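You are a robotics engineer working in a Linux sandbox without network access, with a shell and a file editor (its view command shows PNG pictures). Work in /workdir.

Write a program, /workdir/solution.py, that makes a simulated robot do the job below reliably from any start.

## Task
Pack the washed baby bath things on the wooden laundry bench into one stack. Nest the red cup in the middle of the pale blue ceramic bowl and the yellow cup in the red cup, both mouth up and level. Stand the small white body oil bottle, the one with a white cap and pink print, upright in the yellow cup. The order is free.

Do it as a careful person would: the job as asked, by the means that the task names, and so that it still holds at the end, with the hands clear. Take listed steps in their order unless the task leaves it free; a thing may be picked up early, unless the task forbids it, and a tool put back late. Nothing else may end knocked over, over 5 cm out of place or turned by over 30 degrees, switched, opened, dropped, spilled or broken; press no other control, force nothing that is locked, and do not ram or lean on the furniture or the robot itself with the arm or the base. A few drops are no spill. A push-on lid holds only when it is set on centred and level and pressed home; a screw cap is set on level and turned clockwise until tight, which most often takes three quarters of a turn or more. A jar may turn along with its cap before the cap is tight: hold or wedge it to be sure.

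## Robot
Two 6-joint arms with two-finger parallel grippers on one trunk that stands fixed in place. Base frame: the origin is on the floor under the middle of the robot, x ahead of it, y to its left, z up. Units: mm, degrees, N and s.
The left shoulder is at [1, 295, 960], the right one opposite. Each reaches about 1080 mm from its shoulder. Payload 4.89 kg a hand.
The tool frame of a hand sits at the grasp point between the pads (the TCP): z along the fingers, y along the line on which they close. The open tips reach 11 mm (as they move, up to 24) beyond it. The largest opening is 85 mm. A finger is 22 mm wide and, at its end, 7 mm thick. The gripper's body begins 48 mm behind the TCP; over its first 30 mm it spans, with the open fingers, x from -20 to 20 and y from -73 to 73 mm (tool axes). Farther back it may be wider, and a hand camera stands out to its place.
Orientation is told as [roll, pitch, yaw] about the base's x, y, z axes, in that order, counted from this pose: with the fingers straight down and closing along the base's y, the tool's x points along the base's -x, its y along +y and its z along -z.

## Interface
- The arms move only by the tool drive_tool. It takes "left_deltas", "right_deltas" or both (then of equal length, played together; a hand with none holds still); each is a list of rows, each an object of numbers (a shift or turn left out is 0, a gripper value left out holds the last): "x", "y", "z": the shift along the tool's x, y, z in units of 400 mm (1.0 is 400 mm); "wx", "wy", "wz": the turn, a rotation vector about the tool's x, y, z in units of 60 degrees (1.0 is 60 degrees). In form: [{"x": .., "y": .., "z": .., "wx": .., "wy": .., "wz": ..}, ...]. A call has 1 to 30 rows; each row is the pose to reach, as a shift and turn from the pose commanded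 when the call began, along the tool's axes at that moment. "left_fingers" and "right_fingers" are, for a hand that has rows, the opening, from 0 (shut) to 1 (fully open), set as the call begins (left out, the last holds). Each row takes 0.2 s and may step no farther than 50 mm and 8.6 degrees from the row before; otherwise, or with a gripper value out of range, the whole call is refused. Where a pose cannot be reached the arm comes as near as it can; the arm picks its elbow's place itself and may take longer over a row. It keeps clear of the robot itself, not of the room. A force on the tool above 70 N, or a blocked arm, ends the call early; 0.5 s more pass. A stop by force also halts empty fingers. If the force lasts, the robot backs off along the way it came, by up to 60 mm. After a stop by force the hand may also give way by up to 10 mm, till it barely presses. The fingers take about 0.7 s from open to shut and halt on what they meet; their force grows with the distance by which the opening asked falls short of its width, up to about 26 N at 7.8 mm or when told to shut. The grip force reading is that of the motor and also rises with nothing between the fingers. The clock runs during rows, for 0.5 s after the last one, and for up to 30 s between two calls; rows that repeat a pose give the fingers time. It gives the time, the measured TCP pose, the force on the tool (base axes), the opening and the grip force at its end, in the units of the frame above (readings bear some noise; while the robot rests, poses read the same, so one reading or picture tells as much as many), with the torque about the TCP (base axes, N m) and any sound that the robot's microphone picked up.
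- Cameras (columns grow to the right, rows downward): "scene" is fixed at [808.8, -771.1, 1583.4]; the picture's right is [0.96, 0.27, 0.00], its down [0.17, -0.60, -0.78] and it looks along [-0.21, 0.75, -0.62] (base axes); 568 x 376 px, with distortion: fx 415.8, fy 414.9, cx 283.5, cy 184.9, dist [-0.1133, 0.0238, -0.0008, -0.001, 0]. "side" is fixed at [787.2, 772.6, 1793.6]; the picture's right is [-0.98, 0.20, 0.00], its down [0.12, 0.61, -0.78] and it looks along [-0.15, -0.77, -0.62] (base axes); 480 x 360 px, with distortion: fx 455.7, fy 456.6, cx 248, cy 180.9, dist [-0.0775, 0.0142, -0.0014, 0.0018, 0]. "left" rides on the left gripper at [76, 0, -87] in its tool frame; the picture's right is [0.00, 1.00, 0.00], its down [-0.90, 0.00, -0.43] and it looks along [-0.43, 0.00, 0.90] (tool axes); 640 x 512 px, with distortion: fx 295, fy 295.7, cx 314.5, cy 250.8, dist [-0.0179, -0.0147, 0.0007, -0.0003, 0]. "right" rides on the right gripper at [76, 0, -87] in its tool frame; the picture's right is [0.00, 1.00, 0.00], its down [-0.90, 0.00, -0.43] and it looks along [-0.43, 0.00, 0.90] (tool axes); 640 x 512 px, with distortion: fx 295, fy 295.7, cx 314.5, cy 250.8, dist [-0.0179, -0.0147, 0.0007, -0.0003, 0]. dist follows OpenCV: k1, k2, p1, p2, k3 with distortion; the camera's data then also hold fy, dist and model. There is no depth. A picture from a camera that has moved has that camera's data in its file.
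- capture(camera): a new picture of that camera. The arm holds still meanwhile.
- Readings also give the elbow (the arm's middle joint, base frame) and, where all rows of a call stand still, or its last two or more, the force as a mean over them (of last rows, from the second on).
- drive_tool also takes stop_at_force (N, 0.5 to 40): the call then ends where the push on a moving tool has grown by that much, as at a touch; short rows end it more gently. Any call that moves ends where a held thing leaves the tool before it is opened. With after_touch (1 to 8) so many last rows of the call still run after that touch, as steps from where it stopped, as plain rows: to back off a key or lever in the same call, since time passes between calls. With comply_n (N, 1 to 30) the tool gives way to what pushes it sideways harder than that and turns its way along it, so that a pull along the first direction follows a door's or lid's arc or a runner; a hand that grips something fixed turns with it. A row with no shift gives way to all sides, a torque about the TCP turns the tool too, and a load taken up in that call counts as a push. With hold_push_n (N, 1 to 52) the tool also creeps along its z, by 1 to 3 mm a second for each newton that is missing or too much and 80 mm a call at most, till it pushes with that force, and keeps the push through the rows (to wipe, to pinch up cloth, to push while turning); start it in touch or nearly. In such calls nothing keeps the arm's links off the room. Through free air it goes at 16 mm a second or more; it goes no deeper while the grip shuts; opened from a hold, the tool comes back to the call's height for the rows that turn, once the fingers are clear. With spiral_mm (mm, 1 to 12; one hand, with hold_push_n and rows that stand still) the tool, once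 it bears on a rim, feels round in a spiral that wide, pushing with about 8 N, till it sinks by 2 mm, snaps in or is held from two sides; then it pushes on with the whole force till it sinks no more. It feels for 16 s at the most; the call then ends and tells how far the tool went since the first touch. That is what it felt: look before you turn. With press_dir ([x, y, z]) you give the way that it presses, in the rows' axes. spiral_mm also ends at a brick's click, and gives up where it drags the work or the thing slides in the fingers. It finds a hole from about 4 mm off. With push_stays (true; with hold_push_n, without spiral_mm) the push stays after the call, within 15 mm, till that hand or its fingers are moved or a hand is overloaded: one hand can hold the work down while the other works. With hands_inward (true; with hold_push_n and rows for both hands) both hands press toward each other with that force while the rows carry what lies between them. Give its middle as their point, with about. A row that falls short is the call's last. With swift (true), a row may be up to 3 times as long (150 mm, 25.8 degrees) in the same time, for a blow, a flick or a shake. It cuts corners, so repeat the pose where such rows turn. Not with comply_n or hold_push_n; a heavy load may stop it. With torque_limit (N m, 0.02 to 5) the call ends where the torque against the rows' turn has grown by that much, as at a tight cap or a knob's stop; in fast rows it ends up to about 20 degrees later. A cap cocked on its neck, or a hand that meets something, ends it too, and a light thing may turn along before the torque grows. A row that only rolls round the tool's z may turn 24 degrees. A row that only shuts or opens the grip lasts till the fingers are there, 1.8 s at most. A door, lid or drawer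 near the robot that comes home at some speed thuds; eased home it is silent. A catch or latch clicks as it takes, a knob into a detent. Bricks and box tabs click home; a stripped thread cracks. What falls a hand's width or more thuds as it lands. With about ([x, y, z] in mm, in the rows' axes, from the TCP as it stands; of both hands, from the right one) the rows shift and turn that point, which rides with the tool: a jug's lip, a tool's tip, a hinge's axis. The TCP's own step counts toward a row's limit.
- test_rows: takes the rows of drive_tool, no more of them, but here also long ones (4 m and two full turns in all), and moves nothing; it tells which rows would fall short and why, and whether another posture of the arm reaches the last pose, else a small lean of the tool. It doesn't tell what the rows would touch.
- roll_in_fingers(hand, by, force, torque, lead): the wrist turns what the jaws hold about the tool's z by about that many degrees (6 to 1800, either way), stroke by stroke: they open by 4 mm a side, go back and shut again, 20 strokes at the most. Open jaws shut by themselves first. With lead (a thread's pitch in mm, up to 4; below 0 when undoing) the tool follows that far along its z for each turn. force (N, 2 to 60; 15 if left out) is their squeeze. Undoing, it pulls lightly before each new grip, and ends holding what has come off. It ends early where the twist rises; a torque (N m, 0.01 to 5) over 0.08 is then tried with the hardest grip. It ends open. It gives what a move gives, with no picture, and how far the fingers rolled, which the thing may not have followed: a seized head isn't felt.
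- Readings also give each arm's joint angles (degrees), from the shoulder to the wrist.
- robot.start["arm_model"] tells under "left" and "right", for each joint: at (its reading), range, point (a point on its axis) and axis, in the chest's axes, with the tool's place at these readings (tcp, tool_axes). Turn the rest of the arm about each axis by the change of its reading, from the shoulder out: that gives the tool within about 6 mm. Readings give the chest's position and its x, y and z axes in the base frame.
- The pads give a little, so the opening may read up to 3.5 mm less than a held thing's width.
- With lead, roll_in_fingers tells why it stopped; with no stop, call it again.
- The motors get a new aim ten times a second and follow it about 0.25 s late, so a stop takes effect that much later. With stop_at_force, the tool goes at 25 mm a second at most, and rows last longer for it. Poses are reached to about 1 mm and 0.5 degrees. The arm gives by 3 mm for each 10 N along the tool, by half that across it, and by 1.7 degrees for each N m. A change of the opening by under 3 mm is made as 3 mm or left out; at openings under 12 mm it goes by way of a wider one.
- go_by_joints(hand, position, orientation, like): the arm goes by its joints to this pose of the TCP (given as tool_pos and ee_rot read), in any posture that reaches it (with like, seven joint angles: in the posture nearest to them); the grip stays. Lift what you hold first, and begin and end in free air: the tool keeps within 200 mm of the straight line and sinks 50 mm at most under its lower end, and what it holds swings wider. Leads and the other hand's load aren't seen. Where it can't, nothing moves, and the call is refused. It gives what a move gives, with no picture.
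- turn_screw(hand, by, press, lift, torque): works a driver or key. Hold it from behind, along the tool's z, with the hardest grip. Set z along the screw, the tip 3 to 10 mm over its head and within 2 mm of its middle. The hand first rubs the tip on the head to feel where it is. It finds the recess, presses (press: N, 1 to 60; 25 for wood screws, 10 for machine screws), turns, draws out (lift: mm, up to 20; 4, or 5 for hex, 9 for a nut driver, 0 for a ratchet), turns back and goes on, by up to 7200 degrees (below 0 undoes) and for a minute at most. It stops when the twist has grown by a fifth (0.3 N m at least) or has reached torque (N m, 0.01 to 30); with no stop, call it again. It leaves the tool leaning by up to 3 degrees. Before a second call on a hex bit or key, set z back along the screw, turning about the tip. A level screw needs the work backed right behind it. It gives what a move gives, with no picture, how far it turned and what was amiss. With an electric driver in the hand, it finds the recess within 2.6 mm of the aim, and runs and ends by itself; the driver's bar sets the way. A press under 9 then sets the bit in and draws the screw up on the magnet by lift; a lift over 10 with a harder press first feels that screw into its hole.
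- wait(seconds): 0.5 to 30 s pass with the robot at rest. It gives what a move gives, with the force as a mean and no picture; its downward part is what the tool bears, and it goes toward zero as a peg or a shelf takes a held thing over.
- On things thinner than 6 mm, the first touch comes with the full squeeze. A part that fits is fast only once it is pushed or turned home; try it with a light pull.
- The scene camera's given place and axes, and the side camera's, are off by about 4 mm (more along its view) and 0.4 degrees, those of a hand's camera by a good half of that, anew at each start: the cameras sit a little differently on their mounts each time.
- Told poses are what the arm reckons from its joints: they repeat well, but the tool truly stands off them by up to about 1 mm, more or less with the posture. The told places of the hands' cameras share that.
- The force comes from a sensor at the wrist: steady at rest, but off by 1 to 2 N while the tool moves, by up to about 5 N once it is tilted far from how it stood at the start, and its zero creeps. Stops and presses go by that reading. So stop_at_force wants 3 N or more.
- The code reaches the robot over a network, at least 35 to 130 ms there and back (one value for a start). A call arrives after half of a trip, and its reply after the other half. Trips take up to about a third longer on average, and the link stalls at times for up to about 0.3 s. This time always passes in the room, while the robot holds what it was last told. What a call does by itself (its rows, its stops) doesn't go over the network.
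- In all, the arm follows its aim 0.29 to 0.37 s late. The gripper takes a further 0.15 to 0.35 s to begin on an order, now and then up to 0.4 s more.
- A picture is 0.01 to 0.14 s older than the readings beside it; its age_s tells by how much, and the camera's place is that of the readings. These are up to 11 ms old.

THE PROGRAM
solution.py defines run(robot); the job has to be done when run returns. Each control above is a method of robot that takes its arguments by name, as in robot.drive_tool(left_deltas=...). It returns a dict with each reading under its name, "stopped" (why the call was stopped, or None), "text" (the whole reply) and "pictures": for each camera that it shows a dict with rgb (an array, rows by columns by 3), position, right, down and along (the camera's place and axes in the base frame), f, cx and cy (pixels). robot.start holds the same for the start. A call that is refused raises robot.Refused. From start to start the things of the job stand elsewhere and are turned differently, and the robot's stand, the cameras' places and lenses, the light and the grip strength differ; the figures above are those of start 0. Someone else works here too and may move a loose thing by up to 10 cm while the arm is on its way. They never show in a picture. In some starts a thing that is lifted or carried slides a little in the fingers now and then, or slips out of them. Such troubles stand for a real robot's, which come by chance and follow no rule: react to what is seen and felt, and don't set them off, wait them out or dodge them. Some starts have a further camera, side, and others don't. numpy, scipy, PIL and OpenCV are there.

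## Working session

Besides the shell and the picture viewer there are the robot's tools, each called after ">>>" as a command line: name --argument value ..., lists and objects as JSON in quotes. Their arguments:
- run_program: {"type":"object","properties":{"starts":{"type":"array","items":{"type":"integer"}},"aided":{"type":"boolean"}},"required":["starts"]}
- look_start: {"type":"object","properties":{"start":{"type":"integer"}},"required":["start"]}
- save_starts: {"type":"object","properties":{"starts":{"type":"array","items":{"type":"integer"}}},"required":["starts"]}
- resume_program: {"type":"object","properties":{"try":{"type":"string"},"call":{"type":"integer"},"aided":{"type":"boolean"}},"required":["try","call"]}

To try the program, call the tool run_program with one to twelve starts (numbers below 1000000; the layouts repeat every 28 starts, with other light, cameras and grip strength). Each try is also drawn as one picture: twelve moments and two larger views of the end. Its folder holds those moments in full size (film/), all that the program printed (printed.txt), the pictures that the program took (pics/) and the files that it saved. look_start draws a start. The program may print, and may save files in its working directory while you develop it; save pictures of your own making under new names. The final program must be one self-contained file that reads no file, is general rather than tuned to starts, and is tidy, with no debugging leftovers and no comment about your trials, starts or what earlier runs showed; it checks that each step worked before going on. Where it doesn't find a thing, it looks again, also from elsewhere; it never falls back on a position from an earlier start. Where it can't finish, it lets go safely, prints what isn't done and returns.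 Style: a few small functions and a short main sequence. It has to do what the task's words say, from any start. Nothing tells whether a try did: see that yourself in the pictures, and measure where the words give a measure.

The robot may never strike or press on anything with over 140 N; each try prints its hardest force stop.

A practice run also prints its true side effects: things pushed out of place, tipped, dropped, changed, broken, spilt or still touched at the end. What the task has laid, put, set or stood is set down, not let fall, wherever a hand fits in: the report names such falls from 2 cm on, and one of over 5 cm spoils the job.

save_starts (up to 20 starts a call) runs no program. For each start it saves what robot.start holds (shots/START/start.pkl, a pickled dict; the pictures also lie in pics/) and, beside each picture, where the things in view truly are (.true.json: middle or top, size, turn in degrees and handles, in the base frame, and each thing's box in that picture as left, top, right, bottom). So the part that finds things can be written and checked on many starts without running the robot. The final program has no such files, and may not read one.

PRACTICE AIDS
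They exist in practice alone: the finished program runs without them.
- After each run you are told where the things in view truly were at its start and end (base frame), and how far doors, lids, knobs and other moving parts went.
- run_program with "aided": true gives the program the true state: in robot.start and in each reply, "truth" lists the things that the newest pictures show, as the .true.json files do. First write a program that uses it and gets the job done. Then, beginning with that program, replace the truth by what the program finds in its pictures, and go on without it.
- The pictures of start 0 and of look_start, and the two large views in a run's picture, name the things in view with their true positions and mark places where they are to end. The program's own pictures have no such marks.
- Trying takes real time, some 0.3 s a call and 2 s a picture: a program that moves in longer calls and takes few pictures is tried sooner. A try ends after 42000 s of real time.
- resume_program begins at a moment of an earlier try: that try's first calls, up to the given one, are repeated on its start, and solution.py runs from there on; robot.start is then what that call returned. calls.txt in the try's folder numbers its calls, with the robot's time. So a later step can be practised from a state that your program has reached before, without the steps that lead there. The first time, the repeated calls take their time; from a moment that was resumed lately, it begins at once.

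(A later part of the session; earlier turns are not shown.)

```bash
cd /workdir; awk '/DROP/{f=1} f' runs/021_start228/log.txt | grep -E '^(survey|plan_transfer|!!|lower|sight|  +\*)|stopped' | sed -E "s/'bowl@[^']*', 'red cup@[^']*', 'yellow cup@[^']*'//" | cut -c1-190
```

```text
!! DROP bottle 62
          * bottle [840.0, 99.0, 915.0, 92]
survey (['bowl', 'red cup', 'yellow cup'], [, 'bottle@[845.0, 96.0, 915.0] tilt 95 sc 0.55 err [3.3, -2.0, -0.1]'])
!! plan_transfer there is too little room to take the bottle
survey (['bowl', 'red cup', 'yellow cup'], [, 'bottle@[845.0, 96.0, 914.0] tilt 93 sc 0.57 err [2.6, -1.9, -0.5]'])
plan_transfer ('bottle', 'left', 92.4, [843.0, 97.0, 932.0, 0.0, -7.0, -38.0], array([717.5, -62.5, 900. ]), 'grip', 55, -100.0, 'room', 9.9)
sight bottle@[843.0, 98.0, 914.0] tilt 93 sc 0.80 err [0.7, 0.3, -0.5]
   96 t230 left [841.0, 99.1, 937.1] [0.0, -6.6, -37.6] Fz 1.2 open 44.3 0.0 stopped in row 4 (left hand): the force on the tool changed by as much as was asked; the commanded pose now li 
!! pick the left hand did not get where it was sent
survey (['bowl', 'red cup', 'yellow cup'], [, 'bottle@[845.0, 95.0, 915.0] tilt 95 sc 0.56 err [3.2, -2.1, 0.4]'])
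plan_transfer ('bottle', 'right', 115.3, [837.0, 98.0, 931.0, -11.0, 25.0, 139.0], array([ 637.5, -152.5,  900. ]), 'grip', 55, 120.0, 'room', 5.4)
sight bottle@[845.0, 95.0, 915.0] tilt 95 sc 0.83 err [2.7, -2.5, 0.4]
   117 t285 right [837.3, 97.5, 934.9] [-11.4, 25.0, 138.2] Fz 0.9 open 44.3 0.2 stopped in row 4 (right hand): the force on the tool changed by as much as was asked; the commanded pose now 
!! pick the right hand did not get where it was sent
survey (['bowl', 'red cup', 'yellow cup'], [, 'bottle@[845.0, 95.0, 914.0] tilt 94 sc 0.57 err [3.2, -2.3, -0.6]'])
plan_transfer ('bottle', 'left', 103.0, [814.0, 115.0, 934.0, 10.0, 14.0, -35.0], array([782.5, -17.5, 900. ]), 'grip', 14, -80.0, 'room', 9.1)
sight bottle@[844.0, 97.0, 914.0] tilt 94 sc 0.81 err [1.9, -0.2, -0.6]
          * bottle [841.0, 99.0, 984.0, 91]
          * bottle [786.0, -22.0, 1003.0, 91]
          * bottle [782.0, -22.0, 1009.0, 92]
   145 t358 left [791.6, -54.3, 940.8] [-0.3, 10.1, 104.9] Fz 0.2 open 29.5 36.3 stopped in row 21 (left hand): the force on the tool changed by as much as was asked; the commanded pose now 
          * bottle [784.0, -23.0, 916.0, 95]
lower (True, 0.1, [791.4, -53.8, 940.7, -0.0, 10.2, 105.0])
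          * bottle [788.0, -22.0, 915.0, 92]
survey (['bowl', 'red cup', 'yellow cup'], [, 'bottle@[786.0, -20.0, 918.0] tilt 101 sc 0.56 err [-1.3, 0.0, 3.3]'])
plan_transfer ('bottle', 'left', 64.5, [784.0, -2.0, 922.0, -0.0, 36.0, 99.0], None, 'grip', 68, -65.0, 'room', -2.1)
sight bottle@[788.0, -19.0, 918.0] tilt 101 sc 0.81 err [0.4, 0.4, 3.3]
          * bottle [787.0, -24.0, 988.0, 91]
          * bottle [677.0, 42.0, 1038.0, 6]
          * bottle [659.0, 46.0, 1043.0, 10]
          * bottle [648.0, 52.0, 1046.0, 2]
          * bottle [647.0, 50.0, 1043.0, 3]
   177 t435 left [635.6, 55.1, 984.4] [0.3, -58.1, -15.4] Fz 4.7 open 28.1 34.9 stopped in row 21 (left hand): the force on the tool changed by as much as was asked; the commanded pose now l
          * bottle [648.0, 51.0, 965.0, 3]
lower (True, 0.2, [635.3, 55.0, 984.2, -0.0, -58.1, -15.0])
          * bottle [650.0, 49.0, 964.0, 0]
survey (['bowl', 'red cup', 'yellow cup', 'bottle'], [, 'bottle@[652.0, 47.0, 967.0] tilt 0 sc 0.81 err [1.8, -2.3, 0.5]'])
```

```bash
cd /workdir/dev; awk 'length>120{print FILENAME":"NR": "$0}' main.py; wc -l main.py; python -m pyflakes main.py 2>&1 | head; python - <<'E'
import ast,re
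src=open('/workdir/dev/main.py').read(); t=ast.parse(src)
names=[n.name for n in ast.walk(t) if isinstance(n,(ast.FunctionDef,ast.ClassDef))]+[x.id for n in t.body if isinstance(n,ast.Assign) for y in n.targets for x in ast.walk(y) if isinstance(x,ast.Name)]
print('unused:',[n for n in names if len(re.findall(r'\b'+n+r'\b',src))<2])
print(sorted([(n.end_lineno-n.lineno+1,n.name) for n in ast.walk(t) if isinstance(n,ast.FunctionDef)])[-8:])
E
sed -n '/^def build/,$p' main.py
```

```text
main.py:177:     wrist, camera, back = ((-40, -40, -240), (40, 40, -85)), ((40, -22, -122), (104, 22, -78)), ((-55, -18, -120), (-33, 18, -80))
main.py:333:     """For each visible outline point and each offset across it, how surely the thing's edge runs there, and how sharply."""
main.py:411:     return best([replace(model, foot=model.foot + shift, score=m) for shift, m in zip(grid[peaks], merit[peaks])], count)
main.py:417:     return [replace(thing, score=thing.score - handicap) for thing in (fit(g, views, freedom) for g in best(guesses, 24))]
main.py:523:     lower = [heights[np.clip(row + 1 + i, 0, heights.shape[0] - 1), np.clip(column + 1 + j, 0, heights.shape[1] - 1)] < points[:, 2] - 25
main.py:557:         gaps = np.minimum(ndimage.map_coordinates(self.field, cells.T, order=1, mode="nearest"), 4 + np.minimum(heights, 4 * heights))
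main.py:693:         options += [plan] * nests + [replace(plan, cost=plan.cost + DETOUR + i, spot=spot) for i, spot in enumerate(spots)]
947 main.py
python3.13: No module named pyflakes
unused: []
[(17, 'edges'), (17, 'survey'), (19, 'mount_error'), (19, 'run'), (21, 'candidates'), (23, 'outline'), (24, 'place'), (28, 'surface')]
def build(arms, world, tried, trails, limit):
    """Add the missing things to the stack, as far as can be done without a fresh survey."""
    for name in STACK[len(world.stacked):]:
        if name not in world.things:
            raise Setback(f"the {name} is not to be seen")
        plan = plan_transfer(world, world.things[name], tried, limit)
        tried.append(plan)
        arms.park("left" if plan.hand == "right" else "right")
        pick(arms, world, world.things[name], plan)
        trails[name] = [world.things[name].middle, target(world, plan)]
        place(arms, world)
        if plan.spot is not None:
            return
        world.stacked.append(name)
        watch_stack(world, arms.look(plan.hand))


def withdraw(arms, world):
    """Put whatever is still held back where it was taken, and take both hands away."""
    if arms.held:
        arms.travel(world, arms.held.hand, raised(arms.held.pose, arms.held.grip.lift))
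        lower(arms, arms.held.pose)
        release(arms)
    for hand in SIDE:
        arms.park(hand)


def run(robot):
    arms, world, tried, trails, missing = Arms(robot), None, [], {}, STACK[1:]
    for attempt in range(ATTEMPTS):
        try:
            withdraw(arms, world)
            world = survey(arms, attempt, trails)
            # What fell into its place is set down anew, unless it is the yellow cup, whose rim is out of reach there.
            if world.stacked[-1] == arms.fallen != YELLOW and attempt < ATTEMPTS // 2:
                world.stacked.pop()
            missing = STACK[len(world.stacked):]
            if not missing:
                print("The stack is complete.")
                return
            if attempt < ATTEMPTS - 2:
                # An awkward plan is accepted only once further looks have shown nothing better.
                build(arms, world, tried, trails, limit=DETOUR * (1 + attempt))
        except (Setback, robot.Refused) as trouble:
            print(f"Looking again: {trouble}.")
    print(f"Not done: at the last look the stack still lacked the {', the '.join(missing)}.")
```

```bash
cd /workdir/dev; wc -l main.py; sed -n 1,330p main.py
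```

```text
947 main.py
"""Nest the red cup in the bowl and the yellow cup in the red one, then stand the bottle in it.

Lengths are in mm and angles in degrees. A pose is [x, y, z, roll, pitch, yaw] in the base frame.
"""
from dataclasses import dataclass, replace
from functools import lru_cache
from itertools import product

import cv2
import numpy as np
from scipy import ndimage
from scipy.spatial.transform import Rotation

BOWL, RED, YELLOW, BOTTLE = STACK = ("bowl", "red cup", "yellow cup", "bottle")
SIDE = {"left": 1, "right": -1}
UP = np.array([0.0, 0.0, 1.0])
BENCH = 900.0
AREA = np.array([[500.0, -660.0], [1180.0, 580.0]])
CELL = 5.0
FLOOR_THICKNESS = 4.0
DETOUR = 40.0
ATTEMPTS = 16
CAMERA_IN_TOOL = np.array([76.0, 0.0, -87.0])

# Bodies of revolution: convex parts, each a list of (height, radius).
SHAPES = {
    BOWL: [[(0, 27), (15, 42), (30, 53), (45, 58), (61, 60)]],
    RED: [[(0, 30), (45, 37)]],
    YELLOW: [[(0, 26), (45, 32)]],
    BOTTLE: [[(0, 15), (3, 16), (64, 16), (72, 15.2), (80, 12.3), (87, 8)], [(89, 9), (110, 9)]],
}


@dataclass(frozen=True)
class Grip:
    name: str
    height: float        # place on the thing's axis that comes between the pads
    width: float         # of the thing at that place
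    depth: float         # how far the finger tips reach beyond that place
    approach: float      # opening on the way in
    release: float       # opening on the way out
    lift: float          # rise that takes the fingers clear of the thing
    pitches: tuple       # leans of the hand from the thing's axis, about the closing line
    nesting: float = -1  # largest pitch with which the hand fits into the stack
    rolls: tuple = (0,)  # leans of the hand along the closing line
    lays: bool = False   # serves only to lay a fallen thing down again, in a handier way


GRIPS = [
    Grip(RED, 45, 74, 12, 85, 77.5, 45, (0, 10, 20, 35, 45, 60), 20, rolls=(0, 9, -9)),
    Grip(YELLOW, 45, 64, 12, 80, 68, 45, (0, 10, 20, 35, 45, 60), 20),
    Grip(BOTTLE, 68, 32, 16, 62, 52, 80, (0, 15, 25, 35, 45, 55, 65, 80), 65),
    Grip(RED, 16, 67, 5, 77, 77, 70, (70, 85, 100, 115, 130), lays=True),
    Grip(YELLOW, 16, 58, 5, 70, 70, 70, (70, 85, 100, 115, 130), lays=True),
    Grip(BOTTLE, 55, 32, 6, 44, 44, 70, (60, 80, 100, 120, 135), lays=True),
    Grip(BOTTLE, 14, 32, 6, 44, 44, 70, (80, 100, 120, 135), lays=True),
]

# Freedoms of a fit, as rows of (shift, turn); a unit of turn moves a point 40 mm away by 1 mm.
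SLIDE, SWIVEL, FREE = np.eye(6)[:2], np.eye(6)[[0, 1, 5]], np.eye(6)


class Setback(Exception):
    """A step did not work; the bench has to be looked at afresh."""


# ---------------------------------------------------------------- geometry

def unit(v):
    return v / np.maximum(np.linalg.norm(v, axis=-1, keepdims=True), 1e-9)


def axes(pose):
    return Rotation.from_euler("xyz", pose[3:], degrees=True).as_matrix() * [-1, 1, -1]


def turn_of(tool_axes):
    return Rotation.from_matrix(tool_axes * [-1, 1, -1]).as_euler("xyz", degrees=True)


def raised(pose, rise):
    return pose + np.r_[rise * UP, 0, 0, 0]


def path(way, step):
    """Poses along the way points, from the second on, no more than step and 7 degrees apart."""
    poses = []
    for start, end in zip(way, way[1:]):
        count = max(np.linalg.norm((end - start)[:3]) / step, np.abs(end - start)[3:].sum() / 7)
        poses += list(np.linspace(start, end, int(count) + 2)[1:])
    return poses


@dataclass(frozen=True, eq=False)
class Thing:
    name: str
    foot: np.ndarray
    axis: np.ndarray
    nested: bool = False  # sits in the stack, which hides its lower part
    score: float = 0.0

    @property
    def height(self):
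        return SHAPES[self.name][-1][-1][0]

    @property
    def radius(self):
        return max(r for _, r in SHAPES[self.name][0])

    @property
    def middle(self):
        return self.foot + self.axis * self.height / 2

    @property
    def tilt(self):
        return np.degrees(np.arccos(np.clip(self.axis[2], -1, 1)))

    @property
    def frame(self):
        heading = np.degrees(np.arctan2(self.axis[1], self.axis[0]))
        return Rotation.from_euler("yz", [self.tilt, heading], degrees=True).as_matrix()

    def rings(self, profile=None, count=48):
        turn = np.linspace(0, 2 * np.pi, count, endpoint=False)
        circle = np.c_[np.cos(turn), np.sin(turn), 0 * turn]
        local = [r * circle + h * UP for h, r in profile or sum(SHAPES[self.name], [])]
        return self.foot + np.vstack(local) @ self.frame.T

    def gap(self, points, hollow=False, wider=0.0):
        """Signed distance of points from the thing's enclosing cylinder, less its cavity if hollow."""
        along = (points - self.foot) @ self.axis
        across = np.linalg.norm(points - self.foot - along[:, None] * self.axis, axis=1)
        gap = np.maximum(across - self.radius - wider, np.abs(along - self.height / 2) - self.height / 2)
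        if hollow:
            gap = np.maximum(gap, np.interp(along, *zip(*SHAPES[self.name][0])) - 3 - across)
        return gap

    def nudged(self, step):
        axis = Rotation.from_rotvec(step[3:] / 40).apply(self.axis)
        return replace(self, foot=self.middle + step[:3] - axis * self.height / 2, axis=axis)

    def in_tool(self, pose):
        return replace(self, foot=(self.foot - pose[:3]) @ axes(pose), axis=self.axis @ axes(pose))

    def in_base(self, pose):
        return replace(self, foot=pose[:3] + axes(pose) @ self.foot, axis=axes(pose) @ self.axis)


def apart(a, b):
    return np.linalg.norm((a.middle - b.middle)[:2])


# ---------------------------------------------------------------- the shape of hand and arm

def tip_length(opening):
    return np.sqrt(56.8**2 - (37.1 - (85 - opening) / 2) ** 2) - 32


def gripper_boxes(opening):
    tip, half = tip_length(opening), opening / 2
    finger = [((-11, half, tip - 37), (11, half + 8, tip)),
              ((-7, half, tip - 33), (7, half + 15, tip - 16)),
              ((-14, half, tip - 58), (14, half + 24, tip - 33)),
              ((-20, 25, -78), (20, 63 + opening / 8.5, -45))]
    mirrored = [((a[0], -b[1], a[2]), (b[0], -a[1], b[2])) for a, b in finger]
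    return finger + mirrored + [((-30, -40, -85), (30, 40, -64))]


def box_points(low, high, spacing):
    ticks = [np.linspace(a, b, 2 + int((b - a) / spacing)) for a, b in zip(low, high)]
    points = np.stack(np.meshgrid(*ticks), -1).reshape(-1, 3)
    return points[((points == low) | (points == high)).any(1)]


@lru_cache(None)
def hand_points(opening):
    wrist, camera, back = ((-40, -40, -240), (40, 40, -85)), ((40, -22, -122), (104, 22, -78)), ((-55, -18, -120), (-33, 18, -80))
    return np.vstack([box_points(*box, 10) for box in gripper_boxes(opening)]
                     + [box_points(*box, 20) for box in (wrist, camera, back)])


def shoulder(hand):
    return np.array([60.0, 420.0 * SIDE[hand], 960.0])


def posture(hand, pose):
    """The arm's stretch, the twist of its last joint, and the places of its wrist housings."""
    x, y, z = axes(pose).T
    wrist = pose[:3] - 242 * z - shoulder(hand)
    plane = np.arctan2(wrist[1], wrist[0]) + SIDE[hand] * np.arcsin(134 / max(np.hypot(*wrist[:2]), 135))
    normal = np.array([-np.sin(plane), np.cos(plane), 0])
    inner = wrist - 100 * unit(np.cross(z, normal))
    forearm = inner + 134 * SIDE[hand] * normal
    twist = abs(np.degrees(np.arctan2(normal @ x, normal @ y))) if abs(normal @ z) < 0.88 else 180
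    return np.linalg.norm(forearm), twist, shoulder(hand) + [wrist, inner, forearm]


def reachable(hand, pose):
    stretch, twist, _ = posture(hand, pose)
    return stretch < 809 and twist < 135 and abs(pose[5]) < 170


def within_reach(hand, pose):
    inward = np.r_[unit((shoulder(hand) - pose[:3])[:2]), 0, 0, 0, 0]
    return next((p for p in pose + np.arange(0, 400, 5)[:, None] * inward if posture(hand, p)[0] < 809), pose)


# ---------------------------------------------------------------- pictures

def ramp(x, low, high):
    return np.clip((x - low) / (high - low), 0, 1)


def sample(image, pixels):
    return cv2.remap(image, pixels.astype(np.float32), None, cv2.INTER_LINEAR)


class View:
    """A picture with its camera, a mask of what is not hidden, and how like each thing its pixels are."""

    def __init__(self, picture, error=np.zeros(3)):
        self.axes = np.float32([picture["right"], picture["down"], picture["along"]])
        self.origin = np.float32(picture["position"] + error @ self.axes)
        self.focal = np.float32([picture["f"], picture.get("fy", picture["f"])])
        self.centre = np.float32([picture["cx"], picture["cy"]])
        self.dist = np.float32(picture.get("dist", [0] * 5))
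        self.rgb = cv2.GaussianBlur(picture["rgb"].astype(np.float32), (0, 0), 0.8)
        self.free = np.ones(self.rgb.shape[:2], np.float32)
        r, g, b = cv2.split(self.rgb + 1)
        self.likeness = {
            BOWL: ramp(b / r, 0.7, 0.88) * ramp(b, 40, 90),
            RED: ramp((r - g) / (r + 12), 0.36, 0.6),
            YELLOW: ramp((g - b) / (g + 12), 0.45, 0.65) * ramp(g / r, 0.58, 0.7),
            BOTTLE: ramp(b / r, 0.52, 0.9) * ramp(b, 25, 85),
        }

    def project(self, points):
        seen = np.float32(points - self.origin) @ self.axes.T
        depth = np.maximum(seen[..., 2], 1)
        x, y = seen[..., 0] / depth, seen[..., 1] / depth
        k1, k2, p1, p2, k3 = self.dist
        r = np.minimum(x * x + y * y, 2.5)
        gain = 1 + r * (k1 + r * (k2 + r * k3))
        bent = np.stack([x * gain + 2 * p1 * x * y + p2 * (r + 2 * x * x),
                         y * gain + 2 * p2 * x * y + p1 * (r + 2 * y * y)], -1)
        return np.clip(bent * self.focal + self.centre, -5000, 5000)

    def rays(self):
        pixels = np.dstack(np.indices(self.free.shape)[::-1]).astype(np.float32)
        matrix = np.vstack([np.c_[np.diag(self.focal), self.centre], UP])
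        ideal = cv2.undistortPoints(pixels.reshape(-1, 1, 2), matrix, self.dist).reshape(pixels.shape)
        return np.dstack([ideal, np.ones_like(self.free)]) @ self.axes

    def scale(self, point):
        return self.focal[0] / max((point - self.origin) @ self.axes[2], 30)

    def contrast(self, pixels, step):
        ahead, behind = sample(self.rgb, pixels + step), sample(self.rgb, pixels - step)
        return np.linalg.norm(ahead - behind, axis=2) / (np.linalg.norm(ahead + behind, axis=2) / 2 + 60)

    def hide(self, points):
        cv2.fillConvexPoly(self.free, cv2.convexHull(self.project(points).astype(np.int32)), 0)


def tool_of(picture, pose):
    return np.r_[picture["position"] - axes(pose) @ CAMERA_IN_TOOL, pose[3:]]


def mount_error(picture, pose, opening):
    """How far a hand camera sits off its told place, from the bare metal strips on the finger tips.

    Both long edges and the rear end of both strips have to show, each by itself."""
    low, high, back = opening / 2 + 2.1, opening / 2 + 7.5, tip_length(opening) - 37
    marks = [((10.7, s * y, z), (0, s * way, 0))
             for s in (1, -1) for y, way in ((low, 1), (high, -1)) for z in back + np.linspace(2, 17, 6)]
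    marks += [((10.7, s * y, back), UP) for s in (1, -1) for y in np.linspace(low + 1, high - 1, 6)]
    spots, inward = np.array(marks).transpose(1, 0, 2) @ axes(pose).T
    view, error = View(picture), np.zeros(3)
    grey = view.rgb.mean(2)
    for pitch in (1.0, 0.2):
        trials = error + pitch * (np.indices((21, 21, 21)).reshape(3, -1).T - 10)
        places = tool_of(picture, pose)[:3] + spots - (trials @ view.axes)[:, None]
        gap = inward * (0.3 + pitch / 2)
        steps = sample(grey, view.project(places + gap)) - sample(grey, view.project(places - gap))
        contrast = np.exp(np.log(np.maximum(steps.reshape(-1, 6, 6).mean(2), 0) + 5).mean(1))
        error = trials[contrast.argmax()]
    return error if contrast.max() > 20 else np.zeros(3)


# ---------------------------------------------------------------- finding things by their outlines

def outline(view, thing):
    """Points on the thing's outline and their outward directions in the picture.

    Of the bowl and of a nested cup only the rim is taken, of the nested bottle what stands above it."""
    parts = SHAPES[thing.name]
    if thing.name == BOWL or (thing.nested and thing.name != BOTTLE):
        parts = [parts[0][-1:]]
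    clouds = [thing.rings(part) for part in parts]
    hulls = [cloud[cv2.convexHull(view.project(cloud), returnPoints=False)[:, 0]] for cloud in clouds]
    shadows = [view.project(hull) for hull in hulls]
    points, normals = [], []
    for i, (hull, shadow) in enumerate(zip(hulls, shadows)):
        run = np.r_[0, np.cumsum(np.linalg.norm(shadow - np.roll(shadow, -1, 0), axis=1))]
        stops = np.linspace(0, run[-1], 30 if i else 72, endpoint=False)
        spots = np.stack([np.interp(stops, run, np.r_[c, c[0]]) for c in hull.T], -1)
        pixels = view.project(spots)
        tangent = unit(np.roll(pixels, -1, 0) - np.roll(pixels, 1, 0))
        keep = (spots - thing.foot) @ thing.axis > (44 if thing.nested else -1)
        for other in shadows[:i] + shadows[i + 1:]:
            keep &= [cv2.pointPolygonTest(other, p, True) < -2 for p in pixels.tolist()]
        points.append(spots[keep])
        normals.append(np.c_[tangent[:, 1], -tangent[:, 0]][keep])
    return np.vstack(points), np.vstack(normals)


def tint(view, thing, pixels):
    """How well the colours fit the thing, for each offset across its outline."""
    like = view.likeness[thing.name]
    inside = np.maximum(sample(like, pixels[:, :-6]), sample(like, pixels[:, 1:-5]))
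    # Glare bleaches a cup's rim; the colour of its body makes up for that, as does the red round a nested one.
    if thing.name in (RED, YELLOW):
        body = (0.7 * pixels.mean(1) + 0.3 * pixels.mean((0, 1)))[None]
        share = (sample(like, body) * sample(view.free, body)).sum() / (sample(view.free, body).sum() + 1)
        inside = np.maximum(inside, 0.6 * ramp(share, 0.15, 0.5))
    if thing.name == YELLOW and thing.nested:
        bright = ramp(sample(view.rgb[..., 1], pixels[:, 1:-5]), 225, 245)
        inside = np.maximum(inside, bright * sample(view.likeness[RED], pixels[:, 6:]))
    return inside
```

```bash
cd /workdir/dev; sed -n 330,660p main.py
```

```text
def edges(view, thing, reach):
    """For each visible outline point and each offset across it, how surely the thing's edge runs there, and how sharply."""
    points, normals = outline(view, thing)
    offsets = np.arange(-int(reach) - 3, int(reach) + 4.0)
    pixels = view.project(points)[:, None] + offsets[:, None] * normals[:, None]
    outside, free = sample(view.likeness[thing.name], pixels[:, 6:]), sample(view.free, pixels)
    across, along = (view.contrast(pixels[:, 3:-3], way[:, None]) for way in (normals, normals[:, ::-1] * [-1, 1]))
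    # The bottle's white is a poor guide, and none at all in the shade of the hand.
    trust = 1.0 if thing.name != BOTTLE else 0.5 * (view.scale(thing.middle) < 1.1)
    colour = 1 - trust * (1 - np.sqrt(tint(view, thing, pixels)))
    sure = across**2 / (across**2 + 10 * along**2 + 0.015**2) * colour * free[:, :-6] * free[:, 6:]
    sharp = sure * across / (across + 0.1) * (1 - 0.6 * trust * outside**2)
    # Where both sides are bleached, the picture speaks neither for nor against a pale thing.
    bleached = (sample(view.rgb, pixels[:, np.abs(offsets) <= 3]).mean(2).min(1) > 225) & (thing.name != RED)
    sure[bleached] = np.maximum(sure[bleached], 0.45)
    seen = (free[:, np.abs(offsets) == 3] > 0.99).all(1)
    return points[seen], normals[seen], offsets[3:-3], sure[seen], sharp[seen]


def scored(thing, views):
    """The thing with a score from 0 to 1 for how well the weaker three quarters of its outline show."""
    slack = 1.0 if len(views) == 1 else 2.5
    found = np.concatenate([edges(view, thing, 1 + slack * view.scale(thing.middle))[3].max(1) for view in views])
    found = np.sort(found)[:len(found) * 3 // 4]
    return replace(thing, score=found.sum() / max(len(found), 20 * len(views)))


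def fit(thing, views, freedom=SLIDE, reach=8.0):
    """Draw the thing's outline onto the edges in the views, from coarse to fine."""
    for spread in np.geomspace(reach, 0.7, 12):
        stiffness, pull = 0.3 * np.eye(len(freedom)), np.zeros(len(freedom))
        for view in views:
            sigma = max(spread * view.scale(thing.middle), 1.5)
            points, normals, offsets, _, sharp = edges(view, thing, 2.5 * sigma)
            belief = sharp**3 * np.exp(-0.5 * (offsets / sigma) ** 2)
            target = belief @ offsets / (belief.sum(1) + 1e-9)
            weight = belief.max(1) / (belief.max(1) + 0.02)
            motion = freedom[:, None, :3] + np.cross(freedom[:, None, 3:] / 40, points - thing.middle)
            slope = ((view.project(points + motion) - view.project(points)) * normals).sum(2)
            stiffness += (slope * weight) @ slope.T
            pull += (slope * weight) @ target
        thing = thing.nudged(np.linalg.solve(stiffness, pull) @ freedom)
    return scored(thing, views)


def best(things, count):
    return sorted(things, key=lambda thing: -thing.score)[:count]


def posed(name, tilt=0, heading=0, rise=0):
    """The thing with its middle over the origin and its lowest point so far above the bench."""
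    thing = Thing(name, np.zeros(3), Rotation.from_euler("yz", [tilt, heading], degrees=True).apply(UP))
    return replace(thing, foot=np.r_[-thing.middle[:2], BENCH + rise - thing.rings()[:, 2].min()])


def around(places, reach):
    return np.array([np.min(places, 0)[:2] - reach, np.max(places, 0)[:2] + reach])


def candidates(model, views, count, area=AREA):
    """Shifts of the model over the bench at which all views show a patch of its colour."""
    grid = np.dstack(np.meshgrid(*[np.arange(a, b, 6.0) for a, b in area.T]))
    grid = np.dstack([grid, 0 * grid[..., 0]])
    h, r = model.height, model.radius
    if model.name == BOWL:
        core = model.rings([(h, 0.9 * r)], 9)
    else:
        core = model.rings([(0.15 * h, 0.6 * r), (0.6 * h, 0.6 * r), (0.9 * h, 0.3 * r)], 3)
    total, weight = 3 * np.log(0.15), 3
    for view in views:
        like = view.likeness[model.name]
        size = int(5 * r * view.scale(np.r_[area.mean(0), BENCH])) + 1
        patch = like * (1 - 0.55 * cv2.blur(like, (size, size)))
        for point in core:
            pixels = view.project(grid + point)
            free = sample(view.free, pixels)
            total, weight = total + free * np.log(sample(patch, pixels) + 0.15), weight + free
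    merit = np.exp(total / weight)
    peaks = (merit == ndimage.maximum_filter(merit, 7)) & (merit > 0.28)
    return best([replace(model, foot=model.foot + shift, score=m) for shift, m in zip(grid[peaks], merit[peaks])], count)


def search(models, views, freedom, handicap=0.0, area=AREA):
    """Fits that start from the likeliest places of the models; the handicap comes off their scores."""
    guesses = [guess for model in models for guess in candidates(model, views, max(20 // len(models), 2), area)]
    return [replace(thing, score=thing.score - handicap) for thing in (fit(g, views, freedom) for g in best(guesses, 24))]


def leaning_in(cup, views):
    """Fits of the bottle leaning on the rim of the cup."""
    fits = []
    for heading in range(0, 360, 30):
        model = posed(BOTTLE, 32, heading, cup.foot[2] + FLOOR_THICKNESS - BENCH)
        foot = np.r_[cup.foot[:2] - 11 * unit(model.axis[:2]), model.foot[2]]
        fits.append(fit(replace(model, foot=foot, nested=True), views, FREE, reach=5))
    return [replace(thing, score=thing.score - 0.1) for thing in fits if apart(thing, cup) < cup.radius]


def find(name, views, trail, top):
    """The thing standing or lying on the bench, or askew along the trail of its last carry; None if not seen."""
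    (_, low), (height, high) = SHAPES[name][0][0], SHAPES[name][0][-1]
    on_side = 90 - np.degrees(max(high - low, 0) / height)
    doubt = 0.2 if name == BOTTLE else 0.1
    upright = posed(name)
    found = search([upright], views, SLIDE)
    found += search([posed(name, on_side, heading) for heading in range(0, 360, 30)], views, SWIVEL, doubt)
    if trail:
        askew = [posed(name, *how) for how in product((20, 50, 85), range(0, 360, 45), (6, 30, 55))]
        found += search(askew, views, FREE, doubt + 0.04, around(trail, 110))
        found += search([posed(name, 180)], views, SLIDE, doubt, around(trail, 110))
        found += leaning_in(top, views) if name == BOTTLE else []
    found += [fit(replace(upright, foot=upright.foot + [*thing.middle[:2], 0]), views) for thing in best(found, 4)]
    return next((thing for thing in best(found, 1) if thing.score > 0.42), None)


def find_bowl(views, area=AREA):
    found = best(search([posed(BOWL)], views, SLIDE, area=area), 1)
    if not found or found[0].score < 0.58:
        raise Setback("the bowl is not to be seen")
    return found[0]


def seated(thing, views):
    return thing.score > (0.5 if thing.name == BOTTLE else 0.6) and fit(thing, views, FREE, reach=2).tilt < 14


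def find_stack(bowl, views, names):
    """The bowl and the things that sit level in the middle of it, from the bottom up."""
    stack = [bowl]
    for name in names[1:]:
        thing = fit(Thing(name, stack[-1].foot + FLOOR_THICKNESS * UP, UP, nested=True), views, reach=4)
        if thing.score < 0.12 or apart(thing, stack[-1]) > (14 if name == BOTTLE else 7):
            break
        stack.append(thing)
    while len(stack) > 1 and not seated(stack[-1], views):
        stack.pop()
    return stack


def find_all(views, trails):
    """The stack and the loose things; what has fallen onto the stack is masked to see what is under it."""
    bowl = find_bowl(views)
    stack, loose, names = find_stack(bowl, views, STACK), [], list(STACK)
    while len(stack) < len(names):
        name = names.pop()
        if thing := find(name, views, trails.get(name), stack[-1]):
            loose.append(thing)
            if apart(thing, bowl) < bowl.radius:
                for view in views:
                    view.hide(thing.rings())
                stack = max(stack, find_stack(bowl, views, names), key=len)
    return stack, loose


# ---------------------------------------------------------------- the room over the bench

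def surface(view, others):
    """The place that each pixel shows, by matching with views from nearby; NaN where that is unsure."""
    def window(image):
        return cv2.blur(image, (7, 7))

    def texture(v):
        return np.log(v.rgb[..., 0] + 20) + np.log(v.rgb[..., 2] + 20)

    rays = view.rays()
    rays = rays / np.maximum(-rays[..., 2:], 0.2)
    own, textures = texture(view), [texture(other) for other in others]
    mean = window(own)
    spread = window(own * own) - mean * mean
    levels, matches = np.arange(BENCH - 18, BENCH + 270, 6, np.float32), []
    for level in levels:
        places, match = view.origin + rays * (view.origin[2] - level), 1
        for other, image in zip(others, textures):
            pixels = other.project(places)
            warped = sample(image, pixels)
            middle = window(warped)
            alike = 2 * (window(own * warped) - mean * middle) / (spread + window(warped * warped) - middle**2 + 6e-4)
            match = np.minimum(match, alike * (window(sample(other.free, pixels)) > 0.99))
        matches.append(np.uint8(100 * np.clip(match, 0, 1)))
    index, top = np.argmax(matches, 0), np.max(matches, 0)
    rival = np.max([match * (np.abs(index - i) > 4) for i, match in enumerate(matches)], 0)
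    sure = (top > 60) & (top > rival + 10) & (cv2.erode(view.free, np.ones((13, 13))) > 0)
    index = cv2.filterSpeckles(np.where(sure, index, -9).astype(np.int16), -9, 50, 1)[0]
    return view.origin + rays * np.where(index >= 0, view.origin[2] - levels[index], np.nan)[..., None]


def confirmed(places, view, seen):
    """The places, less those through which another view sees something lower."""
    points = places[np.isfinite(places[..., 2])]
    column, row = view.project(points).round().astype(int).T
    heights = np.pad(seen[..., 2], 1, constant_values=np.nan)
    lower = [heights[np.clip(row + 1 + i, 0, heights.shape[0] - 1), np.clip(column + 1 + j, 0, heights.shape[1] - 1)] < points[:, 2] - 25
             for i, j in product((-4, 0, 4), repeat=2)]
    return points[np.sum(lower, 0) < 5]


def distances(cells):
    """Each cell's distance, in cells, from the nearest marked one."""
    flat = np.array([cv2.distanceTransform(np.uint8(~layer), cv2.DIST_L2, 0) for layer in np.moveaxis(cells, 2, 0)])
    squares, levels = np.minimum(flat, 200) ** 2, np.arange(len(flat), dtype=np.float32)[:, None, None]
    return np.sqrt(np.dstack([(squares + (levels - level) ** 2).min(0) for level in levels]))


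class World:
    """The things of the job, which of them are stacked, and the distance to everything else."""

    def __init__(self, views, stack, loose, points):
        self.views, self.stacked = views, [thing.name for thing in stack]
        self.things = {thing.name: thing for thing in stack + loose}
        for thing in stack + loose:
            points = points[(thing.gap(points) > 12) | (points[:, 2] < BENCH + 10)]
        bins = [np.arange(a, b + 1, CELL) for a, b in zip([*AREA[0], BENCH - CELL / 2], [*AREA[1], BENCH + 400])]
        counts = np.float32(np.histogramdd(points, bins)[0])
        dense = (counts > 0) & (ndimage.uniform_filter(counts, 3) * 27 > 25)
        solid = np.logical_or.accumulate(dense[..., ::-1], 2)[..., ::-1]
        self.bare = solid[..., 0] & ~solid[..., 3]
        # Specks and thin spikes are mismatches: what counts rests on a broad patch a little lower.
        islands = ndimage.label(solid, np.ones((3, 3, 1)) * [0, 1, 0])[0]
        broad = solid & (np.bincount(islands.ravel())[islands] > 9)
        solid &= broad[..., np.maximum(np.arange(solid.shape[2]) - 3, 3)]
        self.field = CELL * np.where(solid, 0.5 - distances(~solid), distances(solid) - 0.5)

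    def gaps(self, points, ignore=(), hollow=(), wider=0.0):
        cells = (points - [*(AREA[0] + CELL / 2), BENCH]) / CELL
        heights = points[:, 2] - BENCH
        gaps = np.minimum(ndimage.map_coordinates(self.field, cells.T, order=1, mode="nearest"), 4 + np.minimum(heights, 4 * heights))
        for name, thing in self.things.items():
            if name not in ignore:
                gaps = np.minimum(gaps, thing.gap(points, name in hollow, wider))
        return gaps

    def room(self, hand, pose, opening, load=None, **options):
        """The least distance of hand, wrist and load from anything on the bench."""
        points = hand_points(opening) if load is None else np.vstack([hand_points(opening), load.rings(count=12)])
        points = np.vstack([posture(hand, pose)[2], pose[:3] + points @ axes(pose).T])
        gaps = self.gaps(points, **options)
        return min(gaps[:3].min() - 65, gaps[3:].min())

    def free_spots(self, thing):
        """Bare places on the bench to stand the thing on, well apart, the nearest first."""
        cells = np.argwhere(ndimage.minimum_filter(ndimage.uniform_filter(self.bare * 1.0, 7), 21) > 0.15)
        spots = np.c_[AREA[0] + CELL * (cells + 0.5), np.full(len(cells), BENCH)]
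        spots = spots[self.gaps(spots + 90 * UP, [thing.name]) > 50]
        for point in replace(thing, foot=12 * UP, axis=UP).rings([(0, 0), (0, thing.radius + 5)], 8):
            spots = spots[self.gaps(spots + point, [thing.name]) > 12]
        chosen = []
        while len(spots) and len(chosen) < 10:
            chosen.append(spots[np.linalg.norm(spots - thing.middle, axis=1).argmin()])
            spots = spots[np.linalg.norm(spots - chosen[-1], axis=1) > 70]
        return chosen


# ---------------------------------------------------------------- planning

@dataclass(frozen=True, eq=False)
class Plan:
    hand: str
    grip: Grip
    load: Thing              # the thing in the tool's frame, once it is held
    cost: float
    pose: np.ndarray = None  # of the hand at the pick
    spot: np.ndarray = None  # place on the bench for the thing, or None for the stack


def cramped(room):
    return max(18 - room, 0) ** 2 / 8 if room > -2.5 else np.inf


def strain(hand, pose):
    stretch, twist, _ = posture(hand, pose)
    return max(stretch - 720, 0) / 20 + max(stretch - 795, 0) / 2 + (twist / 60) ** 2


def grasp_pose(thing, plan, turn):
    """The pose with this turn at which the thing sits in the hand as planned."""
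    pinch = plan.load.foot + plan.grip.height * plan.load.axis
    return np.r_[thing.foot + plan.grip.height * thing.axis - axes(np.r_[0, 0, 0, turn]) @ pinch, turn]


def upright_turn(load, yaw):
    """The hand's turn with this yaw at which the load is upright."""
    x, y, z = load.axis
    return np.r_[np.degrees([np.arcsin(y), np.arctan2(x, -z)]), yaw]


def setting_pose(plan, foot, yaw):
    """The pose with this yaw that stands the load, or lays it, on the given place."""
    turn = upright_turn(plan.load, yaw)
    turn[1] -= plan.grip.lays * np.copysign(90, turn[1])
    load = plan.load.in_base(np.r_[0, 0, 0, turn])
    return np.r_[foot - [*load.middle[:2], load.rings()[:, 2].min()], turn]


def holds(name):
    """The ways to hold the thing, and for each whether the hand fits into the stack and sees it."""
    for hand, grip in product(SIDE, [grip for grip in GRIPS if grip.name == name]):
        for pitch, roll in product(sorted({s * p for p in grip.pitches for s in (1, -1)}), grip.rolls):
            if not roll or abs(pitch) <= grip.nesting:
                axis = UP @ axes(np.r_[0, 0, 0, roll, pitch, 0])
                pinch = (tip_length(grip.width) - grip.depth - 0.4 * abs(roll)) * UP
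                load = Thing(name, pinch - grip.height * axis, axis)
                cost = DETOUR if grip.lays else (pitch / 20) ** 2 + abs(roll) / 3
                yield Plan(hand, grip, load, cost), abs(pitch) <= grip.nesting and pitch <= 25


def target(world, plan):
    """Where the load's foot is to stand."""
    if plan.spot is not None:
        return plan.spot
    return world.things[STACK[STACK.index(plan.load.name) - 1]].foot + FLOOR_THICKNESS * UP


def hover_rise(foot):
    return BENCH + 90 - foot[2]


def laying_cost(world, plan, pose):
    """A load is laid best with room round it and ahead of it, pointing at the robot."""
    thing = plan.load.in_base(raised(pose, 14))
    ahead = thing.middle + [90 * thing.axis + 30 * UP, 150 * thing.axis + 70 * UP]
    room = min(world.gaps(thing.rings(count=12), [thing.name]).min(), world.gaps(ahead, [thing.name]).min() - 35)
    return cramped(room) + 20 + 20 * thing.axis[:2] @ unit((thing.middle - shoulder(plan.hand))[:2])


def setting_yaw(world, plan):
    """The cost and the yaw of the best way to set the load down."""
    hand, name, foot = plan.hand, plan.load.name, target(world, plan)
    stack = world.stacked if plan.spot is None else []
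    options = dict(ignore=[name] + (stack if name != BOTTLE else []), hollow=stack)
```

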